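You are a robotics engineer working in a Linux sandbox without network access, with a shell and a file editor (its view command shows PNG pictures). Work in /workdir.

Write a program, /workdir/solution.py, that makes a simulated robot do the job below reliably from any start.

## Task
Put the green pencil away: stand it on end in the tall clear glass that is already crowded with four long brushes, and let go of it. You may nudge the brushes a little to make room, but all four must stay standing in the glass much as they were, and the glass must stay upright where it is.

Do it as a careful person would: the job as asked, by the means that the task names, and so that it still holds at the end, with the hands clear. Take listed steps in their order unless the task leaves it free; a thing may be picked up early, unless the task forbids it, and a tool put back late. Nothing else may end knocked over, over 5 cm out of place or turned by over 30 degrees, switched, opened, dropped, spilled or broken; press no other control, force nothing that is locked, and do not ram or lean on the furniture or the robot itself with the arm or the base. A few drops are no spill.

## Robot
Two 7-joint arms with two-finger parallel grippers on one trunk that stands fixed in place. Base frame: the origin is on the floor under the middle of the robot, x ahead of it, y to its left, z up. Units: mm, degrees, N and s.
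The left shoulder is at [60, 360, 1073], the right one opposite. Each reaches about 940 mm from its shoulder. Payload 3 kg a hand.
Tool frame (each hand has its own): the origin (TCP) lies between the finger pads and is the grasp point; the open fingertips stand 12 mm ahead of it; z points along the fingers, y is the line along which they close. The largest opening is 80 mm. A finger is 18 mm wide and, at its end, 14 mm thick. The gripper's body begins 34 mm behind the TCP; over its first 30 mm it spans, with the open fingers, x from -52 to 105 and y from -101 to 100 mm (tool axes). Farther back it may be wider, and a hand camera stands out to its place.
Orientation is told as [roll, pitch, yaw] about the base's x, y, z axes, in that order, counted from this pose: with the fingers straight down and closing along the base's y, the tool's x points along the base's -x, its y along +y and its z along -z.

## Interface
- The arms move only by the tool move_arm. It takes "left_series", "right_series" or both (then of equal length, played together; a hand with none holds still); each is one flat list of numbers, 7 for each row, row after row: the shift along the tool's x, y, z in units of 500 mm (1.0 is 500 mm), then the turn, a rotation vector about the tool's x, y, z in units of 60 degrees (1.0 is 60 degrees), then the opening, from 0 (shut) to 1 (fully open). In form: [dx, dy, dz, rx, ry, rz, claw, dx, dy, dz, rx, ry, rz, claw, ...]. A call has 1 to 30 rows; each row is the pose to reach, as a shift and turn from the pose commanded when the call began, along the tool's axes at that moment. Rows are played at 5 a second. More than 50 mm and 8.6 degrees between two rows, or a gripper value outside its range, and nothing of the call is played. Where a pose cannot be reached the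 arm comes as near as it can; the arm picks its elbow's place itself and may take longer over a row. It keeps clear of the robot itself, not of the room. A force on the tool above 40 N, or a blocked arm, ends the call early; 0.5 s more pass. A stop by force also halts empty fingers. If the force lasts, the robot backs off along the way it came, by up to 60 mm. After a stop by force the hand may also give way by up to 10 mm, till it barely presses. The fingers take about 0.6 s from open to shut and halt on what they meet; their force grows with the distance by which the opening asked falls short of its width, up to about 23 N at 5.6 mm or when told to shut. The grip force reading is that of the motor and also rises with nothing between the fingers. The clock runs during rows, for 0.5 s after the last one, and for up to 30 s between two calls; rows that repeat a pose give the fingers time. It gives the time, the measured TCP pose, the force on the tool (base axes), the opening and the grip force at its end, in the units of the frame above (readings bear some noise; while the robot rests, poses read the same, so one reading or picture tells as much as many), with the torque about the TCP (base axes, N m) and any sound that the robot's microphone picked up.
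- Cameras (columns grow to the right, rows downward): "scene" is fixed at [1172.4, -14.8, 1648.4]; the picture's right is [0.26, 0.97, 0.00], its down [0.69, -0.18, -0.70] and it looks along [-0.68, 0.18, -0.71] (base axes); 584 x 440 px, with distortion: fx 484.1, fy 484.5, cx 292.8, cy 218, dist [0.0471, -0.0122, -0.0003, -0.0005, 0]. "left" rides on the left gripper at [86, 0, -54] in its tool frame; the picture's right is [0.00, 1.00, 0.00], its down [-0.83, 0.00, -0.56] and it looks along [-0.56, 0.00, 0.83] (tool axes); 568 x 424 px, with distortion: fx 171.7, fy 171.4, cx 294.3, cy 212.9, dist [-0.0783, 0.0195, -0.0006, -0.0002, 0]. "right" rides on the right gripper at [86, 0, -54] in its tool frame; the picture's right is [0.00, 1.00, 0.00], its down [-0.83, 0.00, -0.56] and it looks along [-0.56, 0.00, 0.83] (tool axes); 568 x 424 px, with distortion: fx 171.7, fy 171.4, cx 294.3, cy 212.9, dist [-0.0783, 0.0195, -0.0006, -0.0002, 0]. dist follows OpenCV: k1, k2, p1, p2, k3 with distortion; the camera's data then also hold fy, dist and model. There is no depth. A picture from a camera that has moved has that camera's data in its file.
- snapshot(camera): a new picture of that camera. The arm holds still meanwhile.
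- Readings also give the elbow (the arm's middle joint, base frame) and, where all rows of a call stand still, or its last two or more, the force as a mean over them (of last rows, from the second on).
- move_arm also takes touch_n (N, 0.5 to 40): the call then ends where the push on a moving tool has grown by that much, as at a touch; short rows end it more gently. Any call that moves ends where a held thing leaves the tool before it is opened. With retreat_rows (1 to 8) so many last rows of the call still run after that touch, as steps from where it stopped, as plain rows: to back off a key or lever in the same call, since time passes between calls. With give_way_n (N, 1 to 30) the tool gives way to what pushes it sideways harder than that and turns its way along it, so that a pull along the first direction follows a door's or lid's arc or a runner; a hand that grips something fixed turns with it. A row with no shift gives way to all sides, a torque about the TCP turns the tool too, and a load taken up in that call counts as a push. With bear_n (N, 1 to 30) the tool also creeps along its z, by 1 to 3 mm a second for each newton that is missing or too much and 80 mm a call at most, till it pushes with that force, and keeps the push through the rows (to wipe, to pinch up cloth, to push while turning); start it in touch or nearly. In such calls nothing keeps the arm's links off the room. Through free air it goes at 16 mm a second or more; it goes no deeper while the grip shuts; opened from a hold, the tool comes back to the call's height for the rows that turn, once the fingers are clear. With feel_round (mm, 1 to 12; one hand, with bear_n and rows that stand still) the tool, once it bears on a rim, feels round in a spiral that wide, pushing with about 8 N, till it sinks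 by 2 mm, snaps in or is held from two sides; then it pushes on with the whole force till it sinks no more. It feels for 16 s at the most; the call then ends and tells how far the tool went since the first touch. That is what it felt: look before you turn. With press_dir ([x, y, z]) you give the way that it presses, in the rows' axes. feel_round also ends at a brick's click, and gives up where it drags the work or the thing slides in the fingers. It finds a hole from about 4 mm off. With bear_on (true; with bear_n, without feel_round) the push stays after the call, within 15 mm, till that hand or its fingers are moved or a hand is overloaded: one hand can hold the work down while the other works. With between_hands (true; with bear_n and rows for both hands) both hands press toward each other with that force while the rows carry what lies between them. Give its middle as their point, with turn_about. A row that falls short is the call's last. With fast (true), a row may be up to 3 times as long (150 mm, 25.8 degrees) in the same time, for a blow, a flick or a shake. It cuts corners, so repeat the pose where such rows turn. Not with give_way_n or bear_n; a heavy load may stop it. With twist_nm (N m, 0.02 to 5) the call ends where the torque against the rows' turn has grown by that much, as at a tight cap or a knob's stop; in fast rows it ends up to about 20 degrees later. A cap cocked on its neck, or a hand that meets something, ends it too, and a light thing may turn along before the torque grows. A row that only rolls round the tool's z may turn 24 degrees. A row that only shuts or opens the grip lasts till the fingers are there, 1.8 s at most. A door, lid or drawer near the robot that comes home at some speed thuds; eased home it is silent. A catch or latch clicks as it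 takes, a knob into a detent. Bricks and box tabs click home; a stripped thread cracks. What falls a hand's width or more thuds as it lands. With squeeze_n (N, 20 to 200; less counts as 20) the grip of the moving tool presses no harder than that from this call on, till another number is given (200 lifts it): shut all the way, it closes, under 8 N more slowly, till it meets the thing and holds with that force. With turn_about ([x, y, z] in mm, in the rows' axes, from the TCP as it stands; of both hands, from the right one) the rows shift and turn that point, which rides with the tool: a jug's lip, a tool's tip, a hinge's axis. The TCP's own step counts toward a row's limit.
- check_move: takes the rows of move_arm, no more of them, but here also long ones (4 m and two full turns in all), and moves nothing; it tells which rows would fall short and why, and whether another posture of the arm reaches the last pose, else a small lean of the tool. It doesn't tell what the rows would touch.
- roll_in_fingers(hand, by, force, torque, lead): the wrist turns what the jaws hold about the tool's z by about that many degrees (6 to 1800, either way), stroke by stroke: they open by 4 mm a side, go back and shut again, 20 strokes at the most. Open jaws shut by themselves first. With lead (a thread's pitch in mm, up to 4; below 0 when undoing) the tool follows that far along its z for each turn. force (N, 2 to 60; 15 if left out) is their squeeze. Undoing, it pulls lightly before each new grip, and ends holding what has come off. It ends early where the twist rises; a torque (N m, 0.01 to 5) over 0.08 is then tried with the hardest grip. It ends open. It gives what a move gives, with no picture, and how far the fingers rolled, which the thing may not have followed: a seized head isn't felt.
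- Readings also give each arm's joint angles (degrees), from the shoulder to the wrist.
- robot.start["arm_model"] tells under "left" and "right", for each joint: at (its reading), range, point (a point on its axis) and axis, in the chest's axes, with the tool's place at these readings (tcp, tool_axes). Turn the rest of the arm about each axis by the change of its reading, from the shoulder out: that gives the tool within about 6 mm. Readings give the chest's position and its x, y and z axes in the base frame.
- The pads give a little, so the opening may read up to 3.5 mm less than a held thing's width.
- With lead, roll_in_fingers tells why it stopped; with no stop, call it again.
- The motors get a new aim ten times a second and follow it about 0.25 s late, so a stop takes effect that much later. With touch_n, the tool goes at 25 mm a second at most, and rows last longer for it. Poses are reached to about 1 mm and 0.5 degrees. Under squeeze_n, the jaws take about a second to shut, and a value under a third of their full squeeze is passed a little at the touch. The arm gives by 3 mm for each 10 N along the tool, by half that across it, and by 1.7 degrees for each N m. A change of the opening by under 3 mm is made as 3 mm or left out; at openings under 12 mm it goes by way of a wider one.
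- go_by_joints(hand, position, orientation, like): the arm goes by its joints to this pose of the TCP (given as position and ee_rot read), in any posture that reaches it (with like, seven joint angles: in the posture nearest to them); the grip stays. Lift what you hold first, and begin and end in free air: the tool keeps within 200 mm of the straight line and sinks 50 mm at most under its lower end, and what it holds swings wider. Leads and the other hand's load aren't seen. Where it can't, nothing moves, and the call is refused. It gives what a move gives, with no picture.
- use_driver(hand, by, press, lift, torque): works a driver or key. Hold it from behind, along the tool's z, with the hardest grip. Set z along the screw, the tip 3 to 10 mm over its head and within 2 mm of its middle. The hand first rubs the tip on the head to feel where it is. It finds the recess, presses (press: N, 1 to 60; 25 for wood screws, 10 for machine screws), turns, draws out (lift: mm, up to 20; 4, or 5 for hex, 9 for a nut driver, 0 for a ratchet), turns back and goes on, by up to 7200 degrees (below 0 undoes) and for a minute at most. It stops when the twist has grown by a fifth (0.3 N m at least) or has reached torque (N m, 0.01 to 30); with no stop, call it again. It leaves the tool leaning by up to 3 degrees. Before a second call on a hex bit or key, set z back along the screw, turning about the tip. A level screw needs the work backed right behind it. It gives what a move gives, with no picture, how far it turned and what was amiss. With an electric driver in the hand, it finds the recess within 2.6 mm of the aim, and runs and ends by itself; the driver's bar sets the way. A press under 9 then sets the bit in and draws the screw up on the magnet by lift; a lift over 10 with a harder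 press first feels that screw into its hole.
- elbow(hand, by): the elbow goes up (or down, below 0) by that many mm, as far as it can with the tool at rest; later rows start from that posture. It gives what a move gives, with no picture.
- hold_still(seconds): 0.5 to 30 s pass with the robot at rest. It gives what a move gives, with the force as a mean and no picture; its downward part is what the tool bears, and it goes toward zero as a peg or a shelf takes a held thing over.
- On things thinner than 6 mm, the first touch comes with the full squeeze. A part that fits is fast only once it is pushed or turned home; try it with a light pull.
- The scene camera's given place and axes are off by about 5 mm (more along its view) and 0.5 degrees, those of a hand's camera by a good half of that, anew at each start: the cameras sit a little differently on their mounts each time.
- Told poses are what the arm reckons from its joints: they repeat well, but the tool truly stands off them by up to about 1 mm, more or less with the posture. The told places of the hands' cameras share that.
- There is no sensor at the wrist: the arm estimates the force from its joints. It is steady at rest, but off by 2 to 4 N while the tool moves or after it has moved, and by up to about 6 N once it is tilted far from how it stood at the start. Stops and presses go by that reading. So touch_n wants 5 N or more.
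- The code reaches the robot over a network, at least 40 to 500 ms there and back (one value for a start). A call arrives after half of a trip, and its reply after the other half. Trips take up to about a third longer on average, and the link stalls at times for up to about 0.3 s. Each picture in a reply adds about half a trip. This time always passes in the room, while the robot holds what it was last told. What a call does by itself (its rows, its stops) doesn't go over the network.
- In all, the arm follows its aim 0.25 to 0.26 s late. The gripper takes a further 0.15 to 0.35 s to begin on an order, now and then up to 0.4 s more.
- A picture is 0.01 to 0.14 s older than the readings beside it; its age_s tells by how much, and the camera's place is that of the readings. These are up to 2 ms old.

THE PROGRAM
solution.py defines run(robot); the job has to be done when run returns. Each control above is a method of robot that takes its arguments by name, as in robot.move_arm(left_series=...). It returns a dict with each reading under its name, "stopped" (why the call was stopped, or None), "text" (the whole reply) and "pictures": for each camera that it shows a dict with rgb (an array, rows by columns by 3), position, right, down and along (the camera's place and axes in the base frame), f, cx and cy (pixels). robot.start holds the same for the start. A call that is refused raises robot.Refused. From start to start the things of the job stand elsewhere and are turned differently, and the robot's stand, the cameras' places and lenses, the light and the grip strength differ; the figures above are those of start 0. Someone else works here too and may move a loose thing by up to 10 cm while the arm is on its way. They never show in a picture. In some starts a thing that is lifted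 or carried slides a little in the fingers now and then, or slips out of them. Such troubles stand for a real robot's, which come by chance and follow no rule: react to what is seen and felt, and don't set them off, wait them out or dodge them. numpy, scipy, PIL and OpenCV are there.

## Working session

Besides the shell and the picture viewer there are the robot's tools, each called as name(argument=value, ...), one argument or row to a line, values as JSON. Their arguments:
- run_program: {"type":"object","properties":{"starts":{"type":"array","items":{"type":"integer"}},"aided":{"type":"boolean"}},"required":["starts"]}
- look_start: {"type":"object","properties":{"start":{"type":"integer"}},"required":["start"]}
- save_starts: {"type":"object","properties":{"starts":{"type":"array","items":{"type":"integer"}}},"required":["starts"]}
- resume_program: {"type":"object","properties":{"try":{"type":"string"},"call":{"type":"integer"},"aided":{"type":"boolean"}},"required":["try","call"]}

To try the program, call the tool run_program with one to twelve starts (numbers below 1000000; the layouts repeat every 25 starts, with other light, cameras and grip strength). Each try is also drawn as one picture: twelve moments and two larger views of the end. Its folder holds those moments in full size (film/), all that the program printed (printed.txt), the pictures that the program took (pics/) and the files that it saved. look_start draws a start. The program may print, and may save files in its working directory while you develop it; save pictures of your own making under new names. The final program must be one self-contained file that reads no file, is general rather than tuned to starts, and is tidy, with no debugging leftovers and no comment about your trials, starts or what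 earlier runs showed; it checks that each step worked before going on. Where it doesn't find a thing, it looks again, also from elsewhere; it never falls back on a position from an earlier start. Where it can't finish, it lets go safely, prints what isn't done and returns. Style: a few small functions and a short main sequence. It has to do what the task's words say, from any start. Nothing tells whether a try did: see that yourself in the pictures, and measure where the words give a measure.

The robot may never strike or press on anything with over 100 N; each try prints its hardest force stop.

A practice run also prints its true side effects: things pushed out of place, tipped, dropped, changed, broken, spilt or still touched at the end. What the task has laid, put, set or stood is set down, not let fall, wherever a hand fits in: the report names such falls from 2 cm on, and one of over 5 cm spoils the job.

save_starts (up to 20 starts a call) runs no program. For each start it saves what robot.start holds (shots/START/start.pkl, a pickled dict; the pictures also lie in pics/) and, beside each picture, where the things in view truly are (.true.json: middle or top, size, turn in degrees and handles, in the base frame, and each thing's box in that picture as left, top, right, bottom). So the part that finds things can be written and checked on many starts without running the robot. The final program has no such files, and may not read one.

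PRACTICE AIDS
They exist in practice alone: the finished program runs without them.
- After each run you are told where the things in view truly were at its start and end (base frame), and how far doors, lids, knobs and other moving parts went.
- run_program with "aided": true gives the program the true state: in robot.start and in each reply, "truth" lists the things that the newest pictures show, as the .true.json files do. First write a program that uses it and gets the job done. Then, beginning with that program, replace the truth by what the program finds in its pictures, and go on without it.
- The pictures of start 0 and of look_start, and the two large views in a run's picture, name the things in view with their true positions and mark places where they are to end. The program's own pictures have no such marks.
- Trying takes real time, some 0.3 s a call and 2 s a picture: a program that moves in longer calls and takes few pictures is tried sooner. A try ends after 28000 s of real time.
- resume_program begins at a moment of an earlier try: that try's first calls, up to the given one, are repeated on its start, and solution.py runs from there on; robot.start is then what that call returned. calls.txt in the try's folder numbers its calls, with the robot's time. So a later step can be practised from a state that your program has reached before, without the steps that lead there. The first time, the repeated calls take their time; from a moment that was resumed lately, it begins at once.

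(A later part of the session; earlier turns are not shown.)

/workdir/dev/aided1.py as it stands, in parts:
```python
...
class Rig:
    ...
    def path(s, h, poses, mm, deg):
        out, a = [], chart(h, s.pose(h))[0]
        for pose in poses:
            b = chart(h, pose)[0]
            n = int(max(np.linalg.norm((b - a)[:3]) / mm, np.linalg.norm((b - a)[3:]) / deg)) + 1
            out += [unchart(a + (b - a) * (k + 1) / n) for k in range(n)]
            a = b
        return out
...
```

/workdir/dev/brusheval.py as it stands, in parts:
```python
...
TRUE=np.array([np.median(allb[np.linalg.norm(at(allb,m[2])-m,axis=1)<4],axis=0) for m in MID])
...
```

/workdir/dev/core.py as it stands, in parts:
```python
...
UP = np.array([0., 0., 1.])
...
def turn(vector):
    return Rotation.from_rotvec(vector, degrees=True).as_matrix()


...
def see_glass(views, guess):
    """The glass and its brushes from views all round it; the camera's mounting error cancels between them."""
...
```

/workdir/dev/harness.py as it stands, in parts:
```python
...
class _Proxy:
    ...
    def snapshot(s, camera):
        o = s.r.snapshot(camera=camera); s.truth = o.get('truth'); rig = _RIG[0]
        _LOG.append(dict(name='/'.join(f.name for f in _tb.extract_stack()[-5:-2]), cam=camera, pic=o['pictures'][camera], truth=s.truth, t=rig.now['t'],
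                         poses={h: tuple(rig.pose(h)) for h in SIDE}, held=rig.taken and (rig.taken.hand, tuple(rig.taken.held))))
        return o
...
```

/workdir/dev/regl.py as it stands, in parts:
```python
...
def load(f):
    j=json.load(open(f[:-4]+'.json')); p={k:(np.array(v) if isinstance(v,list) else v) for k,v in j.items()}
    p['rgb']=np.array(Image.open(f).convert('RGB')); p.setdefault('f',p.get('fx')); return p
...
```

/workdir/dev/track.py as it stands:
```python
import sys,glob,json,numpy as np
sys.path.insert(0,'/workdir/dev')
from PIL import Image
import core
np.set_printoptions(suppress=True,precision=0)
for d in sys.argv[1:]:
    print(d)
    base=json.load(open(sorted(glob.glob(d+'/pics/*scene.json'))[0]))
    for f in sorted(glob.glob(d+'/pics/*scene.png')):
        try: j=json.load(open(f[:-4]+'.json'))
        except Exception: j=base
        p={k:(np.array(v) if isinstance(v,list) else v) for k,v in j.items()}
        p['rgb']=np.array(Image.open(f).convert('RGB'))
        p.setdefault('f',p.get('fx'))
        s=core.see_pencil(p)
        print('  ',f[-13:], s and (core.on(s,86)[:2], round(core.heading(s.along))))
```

run_program(
  starts=[462,463,464,465,466,467,468,469,470,471,472,473],
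)

```text
start 462: the program ran to its end; ended at 193 s after 74 calls; force stops 0; side effects: none; picture: runs/049_start462/film.png
truly, at the start (base frame, mm): pencil middle [740.0, -20.0, 804.0], turned -9.0 degrees; tall glass middle [782.0, -84.0, 875.0], turned -2.0 degrees; art brush middle [802.0, -78.0, 926.0], turned 16.0 degrees; art brush middle [796.0, -68.0, 926.0], turned 48.0 degrees; art brush middle [780.0, -62.0, 926.0], turned 96.0 degrees; art brush middle [769.0, -69.0, 924.0], turned 92.0 degrees
truly, at the end (base frame, mm): pencil middle [768.0, -88.0, 898.0], turned -19.0 degrees; tall glass middle [782.0, -84.0, 875.0], turned -2.0 degrees; art brush middle [802.0, -78.0, 926.0], turned 16.0 degrees; art brush middle [796.0, -68.0, 926.0], turned 48.0 degrees; art brush middle [780.0, -62.0, 926.0], turned 96.0 degrees; art brush middle [769.0, -69.0, 924.0], turned 92.0 degrees
truly, parts that move: engraver emergency stop slides from 0 (shut) to 6 (open) mm: 0 at the start, 0 to 0 on the way, 0 at the end
Done: the pencil stands in the glass, and the brushes are as they were.

start 463: the program ran to its end; ended at 240 s after 95 calls; force stops 0; side effects: none; picture: runs/049_start463/film.png
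truly, at the start (base frame, mm): pencil middle [779.0, 81.0, 804.0], turned -48.0 degrees; tall glass middle [741.0, 231.0, 875.0], turned 65.0 degrees; art brush middle [744.0, 252.0, 926.0], turned 84.0 degrees; art brush middle [732.0, 250.0, 926.0], turned 115.0 degrees; art brush middle [720.0, 237.0, 926.0], turned 163.0 degrees; art brush middle [722.0, 225.0, 924.0], turned 160.0 degrees
truly, at the end (base frame, mm): pencil middle [760.0, 229.0, 900.0], turned 172.0 degrees; tall glass middle [741.0, 231.0, 875.0], turned 65.0 degrees; art brush middle [744.0, 252.0, 926.0], turned 84.0 degrees; art brush middle [732.0, 250.0, 926.0], turned 115.0 degrees; art brush middle [720.0, 237.0, 926.0], turned 163.0 degrees; art brush middle [722.0, 225.0, 924.0], turned 160.0 degrees
truly, parts that move: engraver emergency stop slides from 0 (shut) to 6 (open) mm: 0 at the start, 0 to 0 on the way, 0 at the end
Trying again: the pencil has slipped out of the fingers
Done: the pencil stands in the glass, and the brushes are as they were.

start 464: the program ran to its end; ended at 107 s after 42 calls; force stops 0; side effects: none; picture: runs/049_start464/film.png
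truly, at the start (base frame, mm): pencil middle [818.0, 177.0, 804.0], turned 71.0 degrees; tall glass middle [684.0, 270.0, 875.0], turned -140.0 degrees; art brush middle [673.0, 252.0, 926.0], turned -121.0 degrees; art brush middle [684.0, 248.0, 926.0], turned -90.0 degrees; art brush middle [700.0, 255.0, 926.0], turned -42.0 degrees; art brush middle [704.0, 268.0, 924.0], turned -45.0 degrees
truly, at the end (base frame, mm): pencil middle [665.0, 276.0, 900.0], turned -12.0 degrees; tall glass middle [684.0, 270.0, 875.0], turned -140.0 degrees; art brush middle [673.0, 252.0, 926.0], turned -121.0 degrees; art brush middle [684.0, 248.0, 926.0], turned -90.0 degrees; art brush middle [700.0, 255.0, 926.0], turned -42.0 degrees; art brush middle [704.0, 268.0, 924.0], turned -45.0 degrees
truly, parts that move: engraver emergency stop slides from 0 (shut) to 6 (open) mm: 0 at the start, 0 to 0 on the way, 0 at the end
Done: the pencil stands in the glass, and the brushes are as they were.

start 465: the program ran to its end; ended at 285 s after 98 calls; force stops 0; side effects: none; picture: runs/049_start465/film.png
truly, at the start (base frame, mm): pencil middle [802.0, 44.0, 804.0], turned 36.0 degrees; tall glass middle [881.0, 269.0, 875.0], turned -123.0 degrees; art brush middle [876.0, 249.0, 926.0], turned -104.0 degrees; art brush middle [888.0, 248.0, 926.0], turned -73.0 degrees; art brush middle [901.0, 260.0, 926.0], turned -25.0 degrees; art brush middle [901.0, 272.0, 924.0], turned -28.0 degrees
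truly, at the end (base frame, mm): pencil middle [864.0, 276.0, 900.0], turned -27.0 degrees; tall glass middle [881.0, 269.0, 875.0], turned -123.0 degrees; art brush middle [876.0, 249.0, 926.0], turned -104.0 degrees; art brush middle [888.0, 248.0, 926.0], turned -73.0 degrees; art brush middle [901.0, 260.0, 926.0], turned -25.0 degrees; art brush middle [901.0, 272.0, 924.0], turned -28.0 degrees
truly, parts that move: engraver emergency stop slides from 0 (shut) to 6 (open) mm: 0 at the start, 0 to 0 on the way, 0 at the end; engraver hood turns from 0 (shut) to 135 (open) degrees: -0 at the start, -0 to -0 on the way, -0 at the end; engraver park button slides from 0 (shut) to 3 (open) mm: -0 at the start, -0 to -0 on the way, -0 at the end
Trying again: the pencil does not hang in the fingers as it should
Trying again: the pencil has slipped out of the fingers
Done: the pencil stands in the glass, and the brushes are as they were.

start 466: the program ran to its end; ended at 257 s after 104 calls; force stops 0; side effects: none; picture: runs/049_start466/film.png
truly, at the start (base frame, mm): pencil middle [795.0, -154.0, 804.0], turned 92.0 degrees; tall glass middle [891.0, -44.0, 875.0], turned -173.0 degrees; art brush middle [872.0, -53.0, 926.0], turned -154.0 degrees; art brush middle [879.0, -62.0, 926.0], turned -123.0 degrees; art brush middle [897.0, -65.0, 926.0], turned -75.0 degrees; art brush middle [906.0, -57.0, 924.0], turned -78.0 degrees
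truly, at the end (base frame, mm): pencil middle [879.0, -30.0, 899.0], turned -26.0 degrees; tall glass middle [891.0, -44.0, 875.0], turned -173.0 degrees; art brush middle [872.0, -53.0, 926.0], turned -153.0 degrees; art brush middle [879.0, -63.0, 926.0], turned -122.0 degrees; art brush middle [897.0, -65.0, 926.0], turned -75.0 degrees; art brush middle [906.0, -57.0, 924.0], turned -78.0 degrees
Trying again: something is in the way in the glass
Done: the pencil stands in the glass, and the brushes are as they were.

start 467: the program ran to its end; ended at 201 s after 70 calls; force stops 0; side effects: none; picture: runs/049_start467/film.png
truly, at the start (base frame, mm): pencil middle [726.0, -37.0, 804.0], turned 79.0 degrees; tall glass middle [933.0, 221.0, 875.0], turned -109.0 degrees; art brush middle [932.0, 200.0, 926.0], turned -91.0 degrees; art brush middle [944.0, 202.0, 926.0], turned -60.0 degrees; art brush middle [955.0, 216.0, 926.0], turned -12.0 degrees; art brush middle [951.0, 229.0, 924.0], turned -15.0 degrees
truly, at the end (base frame, mm): pencil middle [914.0, 221.0, 899.0], turned -25.0 degrees; tall glass middle [933.0, 221.0, 875.0], turned -109.0 degrees; art brush middle [932.0, 200.0, 926.0], turned -91.0 degrees; art brush middle [944.0, 202.0, 926.0], turned -60.0 degrees; art brush middle [955.0, 216.0, 926.0], turned -12.0 degrees; art brush middle [951.0, 229.0, 924.0], turned -15.0 degrees
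truly, parts that move: engraver emergency stop slides from 0 (shut) to 6 (open) mm: 0 at the start, 0 to 0 on the way, 0 at the end; engraver hood turns from 0 (shut) to 135 (open) degrees: -0 at the start, -0 to -0 on the way, -0 at the end; engraver park button slides from 0 (shut) to 3 (open) mm: -0 at the start, -0 to -0 on the way, -0 at the end; engraver start button slides from 0 (shut) to 3 (open) mm: -0 at the start, -0 to -0 on the way, -0 at the end; right work clamp turns from 0 (shut) to 90 (open) degrees: 90 at the start, 90 to 90 on the way, 90 at the end
Done: the pencil stands in the glass, and the brushes are as they were.

start 468: the program ran to its end; ended at 206 s after 67 calls; force stops 0; side effects: none; picture: runs/049_start468/film.png
truly, at the start (base frame, mm): pencil middle [697.0, -104.0, 804.0], turned -113.0 degrees; tall glass middle [741.0, 278.0, 875.0], turned -55.0 degrees; art brush middle [758.0, 265.0, 926.0], turned -36.0 degrees; art brush middle [763.0, 276.0, 926.0], turned -5.0 degrees; art brush middle [757.0, 293.0, 926.0], turned 43.0 degrees; art brush middle [745.0, 297.0, 924.0], turned 40.0 degrees; eraser middle [800.0, -118.0, 806.0], turned -90.0 degrees
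truly, at the end (base frame, mm): pencil middle [736.0, 262.0, 899.0], turned 69.0 degrees; tall glass middle [741.0, 278.0, 875.0], turned -55.0 degrees; art brush middle [758.0, 265.0, 926.0], turned -36.0 degrees; art brush middle [763.0, 276.0, 926.0], turned -5.0 degrees; art brush middle [757.0, 293.0, 926.0], turned 43.0 degrees; art brush middle [745.0, 297.0, 924.0], turned 40.0 degrees
Trying again: the pencil has slipped out of the fingers
Done: the pencil stands in the glass, and the brushes are as they were.

start 469: the program ran to its end; ended at 191 s after 71 calls; force stops 0; side effects: none; picture: runs/049_start469/film.png
truly, at the start (base frame, mm): pencil middle [719.0, -295.0, 804.0], turned -135.0 degrees; tall glass middle [738.0, -170.0, 875.0], turned -130.0 degrees; art brush middle [730.0, -189.0, 926.0], turned -111.0 degrees; art brush middle [742.0, -191.0, 926.0], turned -80.0 degrees; art brush middle [757.0, -182.0, 926.0], turned -32.0 degrees; art brush middle [758.0, -169.0, 924.0], turned -35.0 degrees
truly, at the end (base frame, mm): pencil middle [721.0, -162.0, 899.0], turned -52.0 degrees; tall glass middle [738.0, -170.0, 875.0], turned -130.0 degrees; art brush middle [730.0, -189.0, 926.0], turned -111.0 degrees; art brush middle [742.0, -191.0, 926.0], turned -80.0 degrees; art brush middle [757.0, -182.0, 926.0], turned -32.0 degrees; art brush middle [758.0, -169.0, 924.0], turned -35.0 degrees
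Done: the pencil stands in the glass, and the brushes are as they were.

start 470: the program ran to its end; ended at 1043 s after 361 calls; force stops 0; side effects: none; picture: runs/049_start470/film.png
truly, at the start (base frame, mm): pencil middle [674.0, -125.0, 804.0], turned 62.0 degrees; tall glass middle [769.0, 325.0, 875.0], turned -69.0 degrees; art brush middle [782.0, 308.0, 926.0], turned -51.0 degrees; art brush middle [789.0, 318.0, 926.0], turned -20.0 degrees; art brush middle [788.0, 335.0, 926.0], turned 28.0 degrees; art brush middle [778.0, 343.0, 924.0], turned 25.0 degrees
truly, at the end (base frame, mm): pencil middle [754.0, 313.0, 900.0], turned 38.0 degrees; tall glass middle [769.0, 325.0, 875.0], turned -69.0 degrees; art brush middle [782.0, 308.0, 926.0], turned -51.0 degrees; art brush middle [790.0, 318.0, 926.0], turned -20.0 degrees; art brush middle [788.0, 335.0, 926.0], turned 28.0 degrees; art brush middle [778.0, 343.0, 924.0], turned 25.0 degrees
truly, parts that move: engraver emergency stop slides from 0 (shut) to 6 (open) mm: 0 at the start, 0 to 0 on the way, 0 at the end; engraver hood turns from 0 (shut) to 135 (open) degrees: -0 at the start, -0 to -0 on the way, -0 at the end
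Trying again: the pencil has slipped out of the fingers
Trying again: the pencil has slipped out of the fingers
Trying again: the pencil has slipped out of the fingers
Trying again: the pencil has slipped out of the fingers
Trying again: the pencil has slipped out of the fingers
Trying again: the pencil has slipped out of the fingers
Trying again: the pencil has slipped out of the fingers
Trying again: the pencil has slipped out of the fingers
Trying again: the pencil has slipped out of the fingers
Trying again: the pencil has slipped out of the fingers
Done: the pencil stands in the glass, and the brushes are as they were.

start 471: the program ran to its end; ended at 422 s after 156 calls; force stops 0; side effects: none; picture: runs/049_start471/film.png
truly, at the start (base frame, mm): pencil middle [922.0, -112.0, 804.0], turned 15.0 degrees; tall glass middle [894.0, 66.0, 875.0], turned -80.0 degrees; art brush middle [904.0, 47.0, 926.0], turned -62.0 degrees; art brush middle [913.0, 55.0, 926.0], turned -30.0 degrees; art brush middle [915.0, 73.0, 926.0], turned 17.0 degrees; art brush middle [906.0, 82.0, 924.0], turned 14.0 degrees
truly, at the end (base frame, mm): pencil middle [875.0, 60.0, 900.0], turned 19.0 degrees; tall glass middle [894.0, 66.0, 875.0], turned -80.0 degrees; art brush middle [904.0, 47.0, 926.0], turned -62.0 degrees; art brush middle [913.0, 55.0, 926.0], turned -30.0 degrees; art brush middle [915.0, 73.0, 926.0], turned 17.0 degrees; art brush middle [906.0, 82.0, 924.0], turned 14.0 degrees
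Trying again: the fingers did not shut on the pencil
Trying again: the pencil has slipped out of the fingers
Trying again: the pencil has slipped out of the fingers
Done: the pencil stands in the glass, and the brushes are as they were.

start 472: the program ran to its end; ended at 369 s after 140 calls; force stops 0; side effects: none; picture: runs/049_start472/film.png
truly, at the start (base frame, mm): pencil middle [826.0, -114.0, 804.0], turned 78.0 degrees; tall glass middle [774.0, 191.0, 875.0], turned 123.0 degrees; art brush middle [758.0, 204.0, 926.0], turned 141.0 degrees; art brush middle [753.0, 194.0, 926.0], turned 172.0 degrees; art brush middle [757.0, 177.0, 926.0], turned -140.0 degrees; art brush middle [769.0, 172.0, 924.0], turned -143.0 degrees
truly, at the end (base frame, mm): pencil middle [787.0, 200.0, 899.0], turned -144.0 degrees; tall glass middle [774.0, 191.0, 875.0], turned 123.0 degrees; art brush middle [758.0, 204.0, 926.0], turned 141.0 degrees; art brush middle [753.0, 194.0, 926.0], turned 172.0 degrees; art brush middle [757.0, 177.0, 926.0], turned -140.0 degrees; art brush middle [769.0, 172.0, 924.0], turned -143.0 degrees; eraser middle [750.0, -359.0, 806.0], turned -90.0 degrees
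truly, parts that move: engraver emergency stop slides from 0 (shut) to 6 (open) mm: 0 at the start, 0 to 0 on the way, 0 at the end; engraver hood turns from 0 (shut) to 135 (open) degrees: -0 at the start, -0 to -0 on the way, -0 at the end; engraver park button slides from 0 (shut) to 3 (open) mm: -0 at the start, -0 to -0 on the way, -0 at the end; engraver start button slides from 0 (shut) to 3 (open) mm: -0 at the start, -0 to -0 on the way, -0 at the end; engraver power switch turns from -12 (shut) to 12 (open) degrees: -12 at the start, -12 to -12 on the way, -12 at the end
Done: the pencil stands in the glass, and the brushes are as they were.

start 473: the program ran to its end; ended at 197 s after 78 calls; force stops 0; side effects: none; picture: runs/049_start473/film.png
truly, at the start (base frame, mm): pencil middle [798.0, -63.0, 804.0], turned -6.0 degrees; tall glass middle [801.0, 46.0, 875.0], turned -57.0 degrees; art brush middle [817.0, 33.0, 926.0], turned -39.0 degrees; art brush middle [822.0, 43.0, 926.0], turned -7.0 degrees; art brush middle [818.0, 60.0, 926.0], turned 41.0 degrees; art brush middle [806.0, 65.0, 924.0], turned 37.0 degrees; eraser middle [768.0, -250.0, 806.0], turned -90.0 degrees
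truly, at the end (base frame, mm): pencil middle [782.0, 43.0, 900.0], turned 4.0 degrees; tall glass middle [801.0, 46.0, 875.0], turned -57.0 degrees; art brush middle [817.0, 33.0, 926.0], turned -39.0 degrees; art brush middle [822.0, 43.0, 926.0], turned -7.0 degrees; art brush middle [818.0, 60.0, 926.0], turned 41.0 degrees; art brush middle [806.0, 65.0, 924.0], turned 37.0 degrees
Done: the pencil stands in the glass, and the brushes are as they were.
```

```bash
cd /workdir; awk '{d=$2-p; p=$2; printf "%s %s %s(%.1f); ", $1,$2,substr($4,1,5),d}' runs/049_start466/calls.txt | cut -c400-1900
```

```text
(12.7); 22 53.0 move_(2.8); 23 55.0 move_(2.0); 24 56.0 move_(1.0); 25 57.5 move_(1.5); 26 60.4 move_(2.9); 27 62.3 move_(1.9); 28 64.7 move_(2.4); 29 67.5 go_by(2.8); 30 67.6 snaps(0.1); 31 72.0 move_(4.4); 32 72.0 snaps(0.0); 33 77.0 move_(5.0); 34 77.0 snaps(0.0); 35 81.2 move_(4.2); 36 81.3 snaps(0.1); 37 84.0 move_(2.7); 38 84.0 snaps(0.0); 39 88.2 move_(4.2); 40 88.3 snaps(0.1); 41 92.5 move_(4.2); 42 92.5 snaps(0.0); 43 98.1 go_by(5.6); 44 99.2 check(1.1); 45 101.3 move_(2.1); 46 114.1 move_(12.8); 47 116.9 move_(2.8); 48 118.8 move_(1.9); 49 120.4 move_(1.6); 50 124.7 move_(4.3); 51 127.0 move_(2.3); 52 127.2 snaps(0.2); 53 129.4 go_by(2.2); 54 129.5 snaps(0.1); 55 132.3 move_(2.8); 56 136.9 move_(4.6); 57 137.0 check(0.1); 58 142.4 move_(5.4); 59 144.9 move_(2.5); 60 147.7 move_(2.8); 61 149.7 move_(2.0); 62 152.0 move_(2.3); 63 154.8 go_by(2.8); 64 154.9 snaps(0.1); 65 158.5 move_(3.6); 66 158.5 snaps(0.0); 67 162.7 move_(4.2); 68 162.8 snaps(0.1); 69 167.0 move_(4.2); 70 167.1 snaps(0.1); 71 169.8 move_(2.7); 72 169.8 snaps(0.0); 73 174.0 move_(4.2); 74 174.1 snaps(0.1); 75 178.3 move_(4.2); 76 178.4 snaps(0.1); 77 183.9 go_by(5.5); 78 185.2 check(1.3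); 79 187.6 move_(2.4); 80 200.2 move_(12.6); 81 203.3 move_(3.1); 82 205.2 move_(1.9); 83 206.8 move_(1.6); 84 211.1 move_(4.3); 85 213.4 move_(2.3); 86 213.4 snaps(0.0); 87 214.6 move_(1.2); 88 216.5 go_by(1.9); 89 216.6 snaps(0.1); 90 219.2 move_(2.6); 91 225.9 move_(6.7); 92 228.2 move_(2.3); 93 230.2 move_(2.0); 94
```

run_program(
  starts=[474,475,476,477,478,479,480],
)

```text
start 474: the program ran to its end; ended at 179 s after 71 calls; force stops 0; side effects: none; picture: runs/050_start474/film.png
truly, at the start (base frame, mm): pencil middle [821.0, -124.0, 804.0], turned -26.0 degrees; tall glass middle [791.0, 50.0, 875.0], turned -109.0 degrees; art brush middle [791.0, 29.0, 926.0], turned -90.0 degrees; art brush middle [802.0, 32.0, 926.0], turned -59.0 degrees; art brush middle [813.0, 46.0, 926.0], turned -11.0 degrees; art brush middle [809.0, 58.0, 924.0], turned -14.0 degrees
truly, at the end (base frame, mm): pencil middle [773.0, 48.0, 900.0], turned -4.0 degrees; tall glass middle [791.0, 50.0, 875.0], turned -108.0 degrees; art brush middle [791.0, 29.0, 926.0], turned -90.0 degrees; art brush middle [802.0, 32.0, 926.0], turned -59.0 degrees; art brush middle [813.0, 46.0, 926.0], turned -11.0 degrees; art brush middle [809.0, 58.0, 924.0], turned -14.0 degrees
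Done: the pencil stands in the glass, and the brushes are as they were.

start 475: the program ran to its end; ended at 118 s after 45 calls; force stops 0; side effects: none; picture: runs/050_start475/film.png
truly, at the start (base frame, mm): pencil middle [631.0, -140.0, 804.0], turned -101.0 degrees; tall glass middle [641.0, 468.0, 875.0], turned -169.0 degrees; art brush middle [623.0, 458.0, 926.0], turned -151.0 degrees; art brush middle [631.0, 449.0, 926.0], turned -119.0 degrees; art brush middle [648.0, 447.0, 926.0], turned -71.0 degrees; art brush middle [657.0, 456.0, 924.0], turned -75.0 degrees
truly, at the end (base frame, mm): pencil middle [640.0, 486.0, 899.0], turned -110.0 degrees; tall glass middle [641.0, 468.0, 875.0], turned -169.0 degrees; art brush middle [623.0, 458.0, 926.0], turned -151.0 degrees; art brush middle [631.0, 449.0, 926.0], turned -119.0 degrees; art brush middle [648.0, 447.0, 926.0], turned -71.0 degrees; art brush middle [657.0, 456.0, 924.0], turned -75.0 degrees
truly, parts that move: engraver emergency stop slides from 0 (shut) to 6 (open) mm: 0 at the start, 0 to 0 on the way, 0 at the end
Done: the pencil stands in the glass, and the brushes are as they were.

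start 476: the program ran to its end; ended at 334 s after 139 calls; force stops 0; side effects: none; picture: runs/050_start476/film.png
truly, at the start (base frame, mm): pencil middle [801.0, -37.0, 804.0], turned 116.0 degrees; tall glass middle [737.0, 202.0, 875.0], turned -31.0 degrees; art brush middle [757.0, 197.0, 926.0], turned -13.0 degrees; art brush middle [758.0, 209.0, 926.0], turned 18.0 degrees; art brush middle [746.0, 222.0, 926.0], turned 66.0 degrees; art brush middle [733.0, 221.0, 924.0], turned 63.0 degrees
truly, at the end (base frame, mm): pencil middle [732.0, 183.0, 900.0], turned 61.0 degrees; tall glass middle [737.0, 202.0, 875.0], turned -31.0 degrees; art brush middle [757.0, 197.0, 926.0], turned -13.0 degrees; art brush middle [758.0, 209.0, 926.0], turned 18.0 degrees; art brush middle [746.0, 222.0, 926.0], turned 66.0 degrees; art brush middle [733.0, 221.0, 924.0], turned 63.0 degrees
Trying again: the fingers did not shut on the pencil
Done: the pencil stands in the glass, and the brushes are as they were.

start 477: the program ran to its end; ended at 314 s after 117 calls; force stops 0; side effects: none; picture: runs/050_start477/film.png
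truly, at the start (base frame, mm): pencil middle [811.0, -169.0, 804.0], turned -84.0 degrees; tall glass middle [770.0, 231.0, 875.0], turned -22.0 degrees; art brush middle [791.0, 229.0, 926.0], turned -3.0 degrees; art brush middle [789.0, 241.0, 926.0], turned 28.0 degrees; art brush middle [775.0, 252.0, 926.0], turned 76.0 degrees; art brush middle [763.0, 249.0, 924.0], turned 73.0 degrees
truly, at the end (base frame, mm): pencil middle [769.0, 213.0, 899.0], turned 68.0 degrees; tall glass middle [770.0, 231.0, 875.0], turned -22.0 degrees; art brush middle [791.0, 229.0, 926.0], turned -3.0 degrees; art brush middle [789.0, 241.0, 926.0], turned 28.0 degrees; art brush middle [775.0, 252.0, 926.0], turned 76.0 degrees; art brush middle [763.0, 249.0, 924.0], turned 73.0 degrees; eraser middle [729.0, -300.0, 806.0], turned -90.0 degrees
truly, parts that move: engraver emergency stop slides from 0 (shut) to 6 (open) mm: 0 at the start, 0 to 0 on the way, 0 at the end
Trying again: the pencil has slipped out of the fingers
Trying again: the pencil has slipped out of the fingers
Done: the pencil stands in the glass, and the brushes are as they were.

start 478: the program ran to its end; ended at 178 s after 67 calls; force stops 0; side effects: none; picture: runs/050_start478/film.png
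truly, at the start (base frame, mm): pencil middle [758.0, -169.0, 804.0], turned -56.0 degrees; tall glass middle [758.0, 225.0, 875.0], turned -80.0 degrees; art brush middle [768.0, 206.0, 926.0], turned -62.0 degrees; art brush middle [777.0, 214.0, 926.0], turned -30.0 degrees; art brush middle [779.0, 232.0, 926.0], turned 18.0 degrees; art brush middle [770.0, 241.0, 924.0], turned 14.0 degrees
truly, at the end (base frame, mm): pencil middle [745.0, 211.0, 900.0], turned 31.0 degrees; tall glass middle [758.0, 225.0, 875.0], turned -80.0 degrees; art brush middle [768.0, 206.0, 926.0], turned -62.0 degrees; art brush middle [777.0, 214.0, 926.0], turned -30.0 degrees; art brush middle [779.0, 232.0, 926.0], turned 18.0 degrees; art brush middle [770.0, 241.0, 924.0], turned 14.0 degrees
truly, parts that move: engraver emergency stop slides from 0 (shut) to 6 (open) mm: 0 at the start, 0 to 0 on the way, 0 at the end
Trying again: the fingers did not shut on the pencil
Done: the pencil stands in the glass, and the brushes are as they were.

start 479: the program ran to its end; ended at 369 s after 178 calls; force stops 0; side effects: none; picture: runs/050_start479/film.png
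truly, at the start (base frame, mm): pencil middle [766.0, -39.0, 804.0], turned -124.0 degrees; tall glass middle [772.0, 92.0, 875.0], turned 114.0 degrees; art brush middle [758.0, 107.0, 926.0], turned 133.0 degrees; art brush middle [751.0, 98.0, 926.0], turned 164.0 degrees; art brush middle [753.0, 80.0, 926.0], turned -148.0 degrees; art brush middle [764.0, 73.0, 924.0], turned -151.0 degrees
truly, at the end (base frame, mm): pencil middle [784.0, 101.0, 899.0], turned -135.0 degrees; tall glass middle [772.0, 92.0, 875.0], turned 114.0 degrees; art brush middle [758.0, 107.0, 926.0], turned 133.0 degrees; art brush middle [751.0, 98.0, 926.0], turned 164.0 degrees; art brush middle [753.0, 80.0, 926.0], turned -148.0 degrees; art brush middle [764.0, 73.0, 924.0], turned -151.0 degrees
truly, parts that move: engraver emergency stop slides from 0 (shut) to 6 (open) mm: 0 at the start, 0 to 0 on the way, 0 at the end
Trying again: something is in the way of the hand
Done: the pencil stands in the glass, and the brushes are as they were.

start 480: the program ran to its end; ended at 260 s after 105 calls; force stops 0; side effects: none; picture: runs/050_start480/film.png
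truly, at the start (base frame, mm): pencil middle [698.0, 35.0, 804.0], turned 155.0 degrees; tall glass middle [762.0, -93.0, 875.0], turned 46.0 degrees; art brush middle [771.0, -74.0, 926.0], turned 64.0 degrees; art brush middle [760.0, -72.0, 926.0], turned 96.0 degrees; art brush middle [744.0, -80.0, 926.0], turned 144.0 degrees; art brush middle [742.0, -93.0, 924.0], turned 140.0 degrees
truly, at the end (base frame, mm): pencil middle [767.0, -110.0, 899.0], turned 103.0 degrees; tall glass middle [762.0, -93.0, 875.0], turned 46.0 degrees; art brush middle [771.0, -74.0, 926.0], turned 64.0 degrees; art brush middle [760.0, -72.0, 926.0], turned 96.0 degrees; art brush middle [744.0, -80.0, 926.0], turned 144.0 degrees; art brush middle [742.0, -93.0, 924.0], turned 140.0 degrees
Trying again: the pencil has slipped out of the fingers
Done: the pencil stands in the glass, and the brushes are as they were.
```

run_program(
  starts=[481,482,483,484,485,486],
)

```text
start 481: the program ran to its end; ended at 537 s after 212 calls; force stops 0; side effects: none; picture: runs/051_start481/film.png
truly, at the start (base frame, mm): pencil middle [780.0, -80.0, 804.0], turned -141.0 degrees; tall glass middle [784.0, 171.0, 875.0], turned -89.0 degrees; art brush middle [791.0, 151.0, 926.0], turned -71.0 degrees; art brush middle [801.0, 157.0, 926.0], turned -40.0 degrees; art brush middle [806.0, 174.0, 926.0], turned 8.0 degrees; art brush middle [798.0, 185.0, 924.0], turned 5.0 degrees
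truly, at the end (base frame, mm): pencil middle [770.0, 158.0, 900.0], turned 57.0 degrees; tall glass middle [784.0, 171.0, 875.0], turned -89.0 degrees; art brush middle [791.0, 151.0, 926.0], turned -71.0 degrees; art brush middle [801.0, 157.0, 926.0], turned -40.0 degrees; art brush middle [806.0, 174.0, 926.0], turned 8.0 degrees; art brush middle [798.0, 185.0, 924.0], turned 5.0 degrees
truly, parts that move: engraver emergency stop slides from 0 (shut) to 6 (open) mm: 0 at the start, 0 to 0 on the way, 0 at the end; engraver hood turns from 0 (shut) to 135 (open) degrees: -0 at the start, -0 to -0 on the way, -0 at the end; engraver park button slides from 0 (shut) to 3 (open) mm: -0 at the start, -0 to -0 on the way, -0 at the end; engraver start button slides from 0 (shut) to 3 (open) mm: -0 at the start, -0 to -0 on the way, -0 at the end
Trying again: the pencil has slipped out of the fingers
Trying again: the pencil has slipped out of the fingers
Trying again: the pencil has slipped out of the fingers
Done: the pencil stands in the glass, and the brushes are as they were.

start 482: the program ran to its end; ended at 107 s after 44 calls; force stops 0; side effects: none; picture: runs/051_start482/film.png
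truly, at the start (base frame, mm): pencil middle [779.0, 29.0, 804.0], turned -61.0 degrees; tall glass middle [859.0, 238.0, 875.0], turned -94.0 degrees; art brush middle [864.0, 217.0, 926.0], turned -76.0 degrees; art brush middle [875.0, 223.0, 926.0], turned -44.0 degrees; art brush middle [881.0, 239.0, 926.0], turned 4.0 degrees; art brush middle [875.0, 250.0, 924.0], turned 1.0 degrees
truly, at the end (base frame, mm): pencil middle [848.0, 222.0, 900.0], turned 80.0 degrees; tall glass middle [859.0, 238.0, 875.0], turned -94.0 degrees; art brush middle [864.0, 217.0, 926.0], turned -75.0 degrees; art brush middle [875.0, 223.0, 926.0], turned -44.0 degrees; art brush middle [881.0, 239.0, 926.0], turned 4.0 degrees; art brush middle [875.0, 250.0, 924.0], turned 1.0 degrees
truly, parts that move: engraver emergency stop slides from 0 (shut) to 6 (open) mm: 0 at the start, 0 to 0 on the way, 0 at the end; engraver hood turns from 0 (shut) to 135 (open) degrees: -0 at the start, -0 to -0 on the way, -0 at the end
Done: the pencil stands in the glass, and the brushes are as they were.

start 483: the program ran to its end; ended at 264 s after 93 calls; force stops 0; side effects: none; picture: runs/051_start483/film.png
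truly, at the start (base frame, mm): pencil middle [668.0, -166.0, 804.0], turned 131.0 degrees; tall glass middle [810.0, 282.0, 875.0], turned 36.0 degrees; art brush middle [822.0, 299.0, 926.0], turned 54.0 degrees; art brush middle [811.0, 303.0, 926.0], turned 86.0 degrees; art brush middle [795.0, 298.0, 926.0], turned 134.0 degrees; art brush middle [790.0, 286.0, 924.0], turned 131.0 degrees
truly, at the end (base frame, mm): pencil middle [809.0, 263.0, 899.0], turned 87.0 degrees; tall glass middle [810.0, 282.0, 875.0], turned 36.0 degrees; art brush middle [822.0, 299.0, 926.0], turned 54.0 degrees; art brush middle [811.0, 303.0, 926.0], turned 86.0 degrees; art brush middle [795.0, 298.0, 926.0], turned 134.0 degrees; art brush middle [790.0, 286.0, 925.0], turned 126.0 degrees
truly, parts that move: engraver emergency stop slides from 0 (shut) to 6 (open) mm: 0 at the start, 0 to 0 on the way, 0 at the end; engraver hood turns from 0 (shut) to 135 (open) degrees: -0 at the start, -0 to -0 on the way, -0 at the end; engraver park button slides from 0 (shut) to 3 (open) mm: -0 at the start, -0 to -0 on the way, -0 at the end
Trying again: the fingers did not shut on the pencil
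Done: the pencil stands in the glass, and the brushes are as they were.

start 484: the program ran to its end; ended at 173 s after 70 calls; force stops 0; side effects: none; picture: runs/051_start484/film.png
truly, at the start (base frame, mm): pencil middle [791.0, -58.0, 804.0], turned -89.0 degrees; tall glass middle [707.0, -29.0, 875.0], turned 51.0 degrees; art brush middle [715.0, -10.0, 926.0], turned 69.0 degrees; art brush middle [703.0, -8.0, 926.0], turned 100.0 degrees; art brush middle [688.0, -17.0, 926.0], turned 148.0 degrees; art brush middle [687.0, -30.0, 924.0], turned 145.0 degrees
truly, at the end (base frame, mm): pencil middle [727.0, -29.0, 900.0], turned 180.0 degrees; tall glass middle [707.0, -29.0, 875.0], turned 51.0 degrees; art brush middle [715.0, -9.0, 926.0], turned 69.0 degrees; art brush middle [703.0, -8.0, 926.0], turned 100.0 degrees; art brush middle [688.0, -17.0, 926.0], turned 148.0 degrees; art brush middle [687.0, -30.0, 924.0], turned 145.0 degrees
Done: the pencil stands in the glass, and the brushes are as they were.

start 485: the program ran to its end; ended at 261 s after 101 calls; force stops 0; side effects: none; picture: runs/051_start485/film.png
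truly, at the start (base frame, mm): pencil middle [745.0, -168.0, 804.0], turned 118.0 degrees; tall glass middle [808.0, 255.0, 875.0], turned -105.0 degrees; art brush middle [809.0, 234.0, 926.0], turned -87.0 degrees; art brush middle [820.0, 237.0, 926.0], turned -56.0 degrees; art brush middle [830.0, 252.0, 926.0], turned -8.0 degrees; art brush middle [826.0, 264.0, 924.0], turned -11.0 degrees
truly, at the end (base frame, mm): pencil middle [795.0, 241.0, 899.0], turned 65.0 degrees; tall glass middle [808.0, 255.0, 875.0], turned -105.0 degrees; art brush middle [809.0, 234.0, 926.0], turned -87.0 degrees; art brush middle [820.0, 237.0, 926.0], turned -56.0 degrees; art brush middle [830.0, 252.0, 926.0], turned -8.0 degrees; art brush middle [826.0, 264.0, 924.0], turned -11.0 degrees
truly, parts that move: engraver emergency stop slides from 0 (shut) to 6 (open) mm: 0 at the start, 0 to 0 on the way, 0 at the end
Trying again: the fingers did not shut on the pencil
Done: the pencil stands in the glass, and the brushes are as they were.

start 486: the program ran to its end; ended at 116 s after 43 calls; force stops 0; side effects: none; picture: runs/051_start486/film.png
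truly, at the start (base frame, mm): pencil middle [774.0, -62.0, 804.0], turned 50.0 degrees; tall glass middle [697.0, 195.0, 875.0], turned -106.0 degrees; art brush middle [698.0, 174.0, 926.0], turned -88.0 degrees; art brush middle [709.0, 177.0, 926.0], turned -56.0 degrees; art brush middle [719.0, 192.0, 926.0], turned -8.0 degrees; art brush middle [715.0, 204.0, 924.0], turned -11.0 degrees
truly, at the end (base frame, mm): pencil middle [683.0, 207.0, 900.0], turned -39.0 degrees; tall glass middle [697.0, 195.0, 875.0], turned -106.0 degrees; art brush middle [698.0, 174.0, 926.0], turned -88.0 degrees; art brush middle [709.0, 177.0, 926.0], turned -56.0 degrees; art brush middle [719.0, 192.0, 926.0], turned -8.0 degrees; art brush middle [715.0, 204.0, 925.0], turned -13.0 degrees
truly, parts that move: engraver emergency stop slides from 0 (shut) to 6 (open) mm: 0 at the start, 0 to 0 on the way, 0 at the end
Done: the pencil stands in the glass, and the brushes are as they were.
```

```bash
cd /workdir; cat > solution.py <<'E'
def run(robot):
    print(robot.start['stopped'])
    print(robot.start['text'][:700])
    print([t for t in robot.start.get('truth') or [] if t['name'] in ('pencil','tall glass')])
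    robot.snapshot(camera='scene')
E
```

```text
(no output)
```

resume_program(
  try="049_start466",
  call=56,
  aided=true,
)

```text
start 466: the program ran to its end; ended at 137 s after 1 calls; force stops 0; side effects: jar of brushes art brush1 is still touched; pencil is still touched; picture: runs/052_start466/film.png
truly, at the start (base frame, mm): pencil middle [795.0, -154.0, 804.0], turned 92.0 degrees; tall glass middle [891.0, -44.0, 875.0], turned -173.0 degrees; art brush middle [872.0, -53.0, 926.0], turned -154.0 degrees; art brush middle [879.0, -62.0, 926.0], turned -123.0 degrees; art brush middle [897.0, -65.0, 926.0], turned -75.0 degrees; art brush middle [906.0, -57.0, 924.0], turned -78.0 degrees
truly, at the end (base frame, mm): pencil middle [878.0, -46.0, 975.0], turned 3.0 degrees; tall glass middle [891.0, -44.0, 875.0], turned -173.0 degrees; art brush middle [872.0, -53.0, 926.0], turned -154.0 degrees; art brush middle [879.0, -63.0, 926.0], turned -122.0 degrees; art brush middle [897.0, -65.0, 926.0], turned -75.0 degrees; art brush middle [906.0, -57.0, 924.0], turned -78.0 degrees; eraser middle [759.0, -250.0, 806.0], turned -90.0 degrees; miniature dining chair middle [1190.0, 57.0, 835.0], turned -90.0 degrees; miniature dining chair middle [1191.0, 134.0, 835.0], turned 91.0 degrees; miniature dining chair middle [1224.0, 60.0, 835.0], turned -90.0 degrees; miniature dining table middle [1228.0, 94.0, 834.0], turned -90.0 degrees
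stopped in row 11 (right hand): the force on the tool changed by as much as was asked; the commanded pose now lies on the row's line, as far along as the tool got
t: 136.9
left_position: [499.8, 419.9, 1170.4]
left_ee_rot: [0.0, 0.1, -34.9]
left_contact_force: [1.1, 0.2, 0.8]
left_wrist_torque: [-0.1, 0.22, 0.11]
left_opening: 80.1
left_finger_force: 0.0
left_joint angles: [1.7, -21.2, -8.1, 126.0, -3.1, 75.0, -40.0]
left_elbow: [21.9, 373.1, 1397.0]
right_position: [865.0, -42.0, 1048.4]
right_ee_rot: [-10.1, 82.6, 146.0]
right_contact_force: [-0.6, 0.1, 0.2]
right_wrist_torque: [0.18, 0.05, -0.06]
right_opening: 6.8
right_finger_force: 21.9
right_joint angles: [49.0, 54.9, -34.9, 66.8, -76.6, 39.7, -61.2]
right_elbow: [291.0, -166.0, 1199.1]
right joints allow a turn about the tool's z of: [180.0, -140.0]
chest position: [0.1, -0.0, 1072.9]
chest ax
[{'name': 'pencil', 'centre': [878.0, -46.0, 975.0], 'size': [172.0, 8.0, 8.0], 'yaw': 3.0, 'tilt': 92, 'foot_top_z': [889.0, 1061.0]}, {'name': 'tall glass', 'centre': [891.0, -44.0, 875.0], 'size': [64.0, 62.0, 150.0], 'yaw': -173.0, 'tilt': 0, 'foot_top_z': [800.0, 950.0]}]
```

```bash
cd /workdir; cp dev/core_v12.py solution.py; md5sum solution.py runs/051_start486/solution.py runs/049_start462/solution.py; ls runs | tail -1; ls runs/$(ls runs | tail -1)/pics; cat runs/049_*/printed.txt runs/050_*/printed.txt runs/051_*/printed.txt | sort | uniq -c; for k in slipped "did not shut" "way of the hand" "does not hang" "in the glass$"; do echo "$k: $(grep -l "Trying again.*$k" runs/049_*/printed.txt runs/05[01]_*/printed.txt | wc -l)"; done; python dev/track.py $(grep -l -E "did not shut|way of the hand" runs/049_*/printed.txt runs/05[01]_*/printed.txt | xargs -n1 dirname) | grep -v None | cut -c1-70
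```

```text
af938027213c1421a2b8f2dc3c3bd6d6  solution.py
af938027213c1421a2b8f2dc3c3bd6d6  runs/051_start486/solution.py
af938027213c1421a2b8f2dc3c3bd6d6  runs/049_start462/solution.py
052_start466
074_scene.json
074_scene.png
     25 Done: the pencil stands in the glass, and the brushes are as they were.
      1 Trying again: something is in the way in the glass
      1 Trying again: something is in the way of the hand
      5 Trying again: the fingers did not shut on the pencil
      1 Trying again: the pencil does not hang in the fingers as it should
     21 Trying again: the pencil has slipped out of the fingers
slipped: 8
did not shut: 5
way of the hand: 1
does not hang: 1
in the glass$: 1
runs/049_start471
   000_scene.png (array([937., -92.]), 15)
   003_scene.png (array([937., -92.]), 15)
   036_scene.png (array([902.,   1.]), 22)
   086_scene.png (array([868., -29.]), -15)
   113_scene.png (array([850., -28.]), -15)
   139_scene.png (array([836., -28.]), -15)
runs/050_start476
   000_scene.png (array([808., -44.]), 116)
   003_scene.png (array([807., -44.]), 116)
   047_scene.png (array([859., -77.]), 116)
   083_scene.png (array([ 735., -106.]), 90)
   122_scene.png (array([783., -57.]), -75)
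runs/050_start478
   000_scene.png (array([ 749., -172.]), -56)
   003_scene.png (array([ 749., -172.]), -56)
   032_scene.png (array([ 801., -243.]), -55)
runs/050_start479
   000_scene.png (array([757., -36.]), -124)
   003_scene.png (array([757., -36.]), -124)
   053_scene.png (array([776.,  21.]), -124)
   162_scene.png (array([ 719., -199.]), -74)
runs/051_start483
   000_scene.png (array([ 676., -169.]), 131)
   003_scene.png (array([ 675., -168.]), 131)
   041_scene.png (array([732.,  47.]), -119)
   069_scene.png (array([729., -29.]), -117)
runs/051_start485
   000_scene.png (array([ 743., -178.]), 118)
   003_scene.png (array([ 743., -179.]), 118)
   038_scene.png (array([783., -91.]), 116)
   074_scene.png (array([775., -61.]), -75)
```

```bash
cd /workdir; python dev/regl.py runs/049_start466 891 -44; python - <<'E'
import sys; sys.path.insert(0,'/workdir/dev')
from brusheval import *
print((TRUE@turn(-173*UP).T)[:,:,:2].reshape(4,4))
E
```

```text
005_right.png (array([890., -46.]), [(array([12., -8.]), array([  7., -31.])), (array([ 8., -8.]), array([ -1., -34.])), (array([16., -4.]), array([ 13., -28.])), (array([ -4., -12.]), array([-19., -24.]))])
040_right.png (array([890., -46.]), [(array([24.,  0.]), array([ 10., -29.])), (array([  0., -12.]), array([  1., -31.])), (array([ 8., -4.]), array([  7., -34.])), (array([  0., -12.]), array([-22., -24.]))])
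084_right.png (array([890., -45.]), [(array([20., -4.]), array([ 11., -28.])), (array([16., -8.]), array([ -4., -33.])), (array([ -4., -12.]), array([-19., -24.])), (array([20.,  8.]), array([ 18., -28.]))])
122_right.png (array([888., -43.]), [(array([ 12., -16.]), array([ -9., -28.])), (array([16., -4.]), array([ -1., -35.])), (array([24., -4.]), array([  8., -28.])), (array([24., -4.]), array([ 17., -18.]))])
[[-13.   -5.7 -26.4 -12.5]
 [ -5.  -12.6 -18.4 -24.7]
 [  6.  -12.7   6.3 -29.3]
 [  8.4   7.4  20.3 -33.8]]
```

View /workdir/dev/out.png

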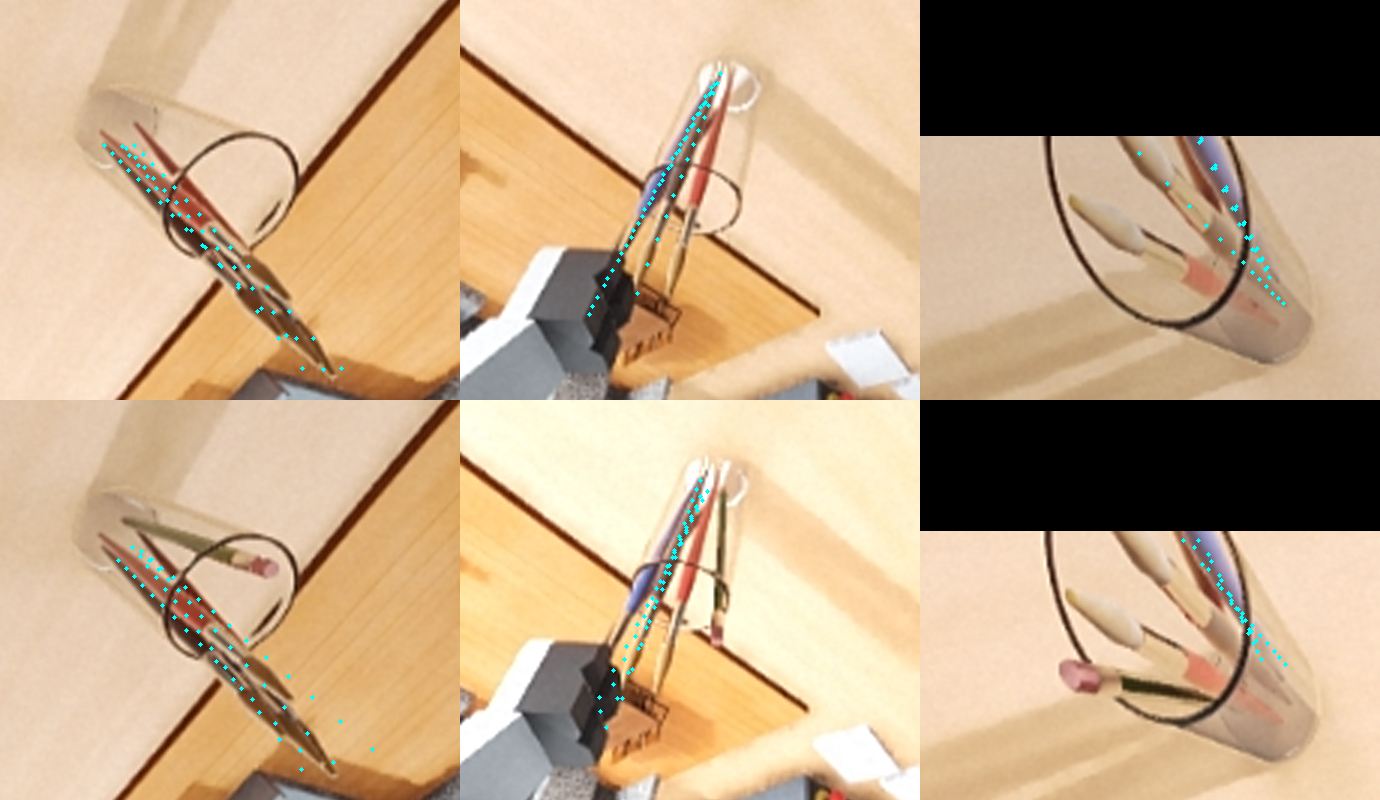

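```bash
cd /workdir; cat > dev/brushset.py <<'E'
import sys,glob,pickle,numpy as np
sys.path.insert(0,'/workdir/dev')
import core
from regl import load
G={0:(641,468,-169),1:(737,202,-31),2:(770,231,-22),3:(758,225,-80),4:(772,92,114),5:(762,-93,46),6:(784,171,-89),7:(859,238,-94),8:(810,282,36),9:(707,-29,51),10:(808,255,-105),11:(697,195,-106),12:(782,-84,-2),13:(741,231,65),14:(684,270,-140),15:(881,269,-123),16:(891,-44,-173),17:(933,221,-109),18:(741,278,-55),19:(738,-170,-130),20:(769,325,-69),21:(894,66,-80),22:(774,191,123),23:(801,46,-57),24:(791,50,-109)}
def looks(d):
    fs=sorted(glob.glob(d+'/pics/*.png'))[3:]
    return [fs[i:i+4] for i,f in enumerate(fs) if 'scene' in f and len(fs[i+1:i+4])==3 and all('scene' not in g for g in fs[i+1:i+4])]
out=[]
for d in sorted(sum((glob.glob(f'runs/{n:03d}_*') for n in (28,29,32,33,43,44,45,46,47,49,50,51)),[])):
    s=int(d.split('start')[1]); x,y,a=G[s%25]; L=looks(d)
    done='stands in the glass' in open(d+'/printed.txt').read()
    for k in sorted({0,len(L)-1}):
        g=core.see_glass([load(f) for f in L[k][1:]],np.array([x,y,0.]))
        if g is None or np.linalg.norm(g.centre[:2]-(x,y))>8: print('skip',d,k); continue
        out.append(dict(name=d,k=k,last=k>0 and done,yaw=a,centre=g.centre,views=g.views,brushes=g.brushes,scene=load(L[k][0]),layout=s%25))
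pickle.dump(out,open('dev/brushset.pkl','wb')); print(len(out))
E
time python dev/brushset.py; python dev/brusheval.py | tail -n +17 | cut -c1-90; free -g | head -2
```

```text
skip runs/028_start110 0
skip runs/032_start29 0
222
    runs/033_start304 0 [14.7  0.7  2.   1.4] [ 0.7  1.4  2.  11.3]
    runs/033_start304 3 [14.7  0.7  2.   1.4] [ 0.7  1.4  2.  12.8]
    runs/044_start416 0 [12.8  3.6  4.5 11.1] [10.4 11.1  4.5  3.6]
    runs/044_start417 0 [24.7  9.9  4.   6.5] [ 4.   9.9  6.5 59.1]
    runs/044_start422 0 [ 1.3  2.6  3.4 14. ] [ 2.6  3.4  1.3 11.3]
    runs/045_start441 0 [12.8  3.6  3.5  3.2] [5.1 3.2 3.5 3.6]
    runs/045_start444 0 [ 4.6  8.   3.5 17.3] [8.  4.6 3.5 6.4]
    runs/045_start446 0 [ 2.5  6.1  7.1 14.2] [ 6.1  7.1  2.5 14.2]
    runs/045_start447 0 [ 1.3  2.6  1.9 15.9] [ 2.6  1.9  1.3 11.7]
    runs/049_start466 0 [14.   1.   3.7  8.9] [3.7 8.6 8.9 1. ]
    runs/049_start472 0 [ 2.1  3.8  3.4 14. ] [ 3.8  2.1 13.3  3.4]
    runs/049_start473 0 [ 2.1  0.6  1.9 15.2] [ 2.1  0.6 15.2  1.9]
last 109 missed>12 14 missed>25 0 ghost>20 1 n<4 0 mean 3.63
    runs/029_start23 1 [ 3.2  5.4  1.8 12.2] [12.2  3.2  5.4  1.8]
    runs/032_start48 1 [ 1.3  0.6  2.1 12.2] [ 1.3 12.2  0.6  2.1]
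    runs/032_start91 2 [18.8 11.   7.4 16.5] [11.   7.4 18.8 13.6]
    runs/033_start311 1 [13.5  5.   1.2  3.1] [ 5.   1.2  3.1 10.6]
    runs/044_start414 1 [ 8.2  3.4  1.2 12.3] [ 3.4  8.2 12.3  1.2]
    runs/044_start416 2 [12.9  2.1  3.7 12.9] [10.4 12.9  3.7  2.1]
    runs/044_start422 2 [ 3.9  0.6  3.4 14. ] [ 0.6  3.4  3.9 11.3]
    runs/044_start423 4 [ 3.4  0.6  1.7 15.2] [ 3.4  0.6  1.7 15.2]
    runs/045_start437 2 [ 1.3 14.5  1.1  2.7] [ 2.7  1.3  1.1 44.3]
    runs/045_start441 3 [15.6 13.8  2.7  7.6] [13.8  2.7  7.6 15.6]
    runs/045_start448 4 [ 2.1  0.6  1.7 15.2] [ 2.1  0.6 15.2  1.7]
    runs/049_start462 2 [ 3.9  1.9  3.7 13.7] [9.9 3.9 1.9 3.7]
    runs/049_start466 3 [24.8 13.8  9.5 13.4] [13.8  9.5 11.5 16. ]
    runs/049_start473 2 [ 2.1  0.6  1.9 15.2] [ 2.1  0.6 15.2  1.9]
               total        used        free      shared  buff/cache   available
Mem:               3           0           2           0           1           3
real	0m55.991s
user	0m47.574s
sys	0m7.841s
```

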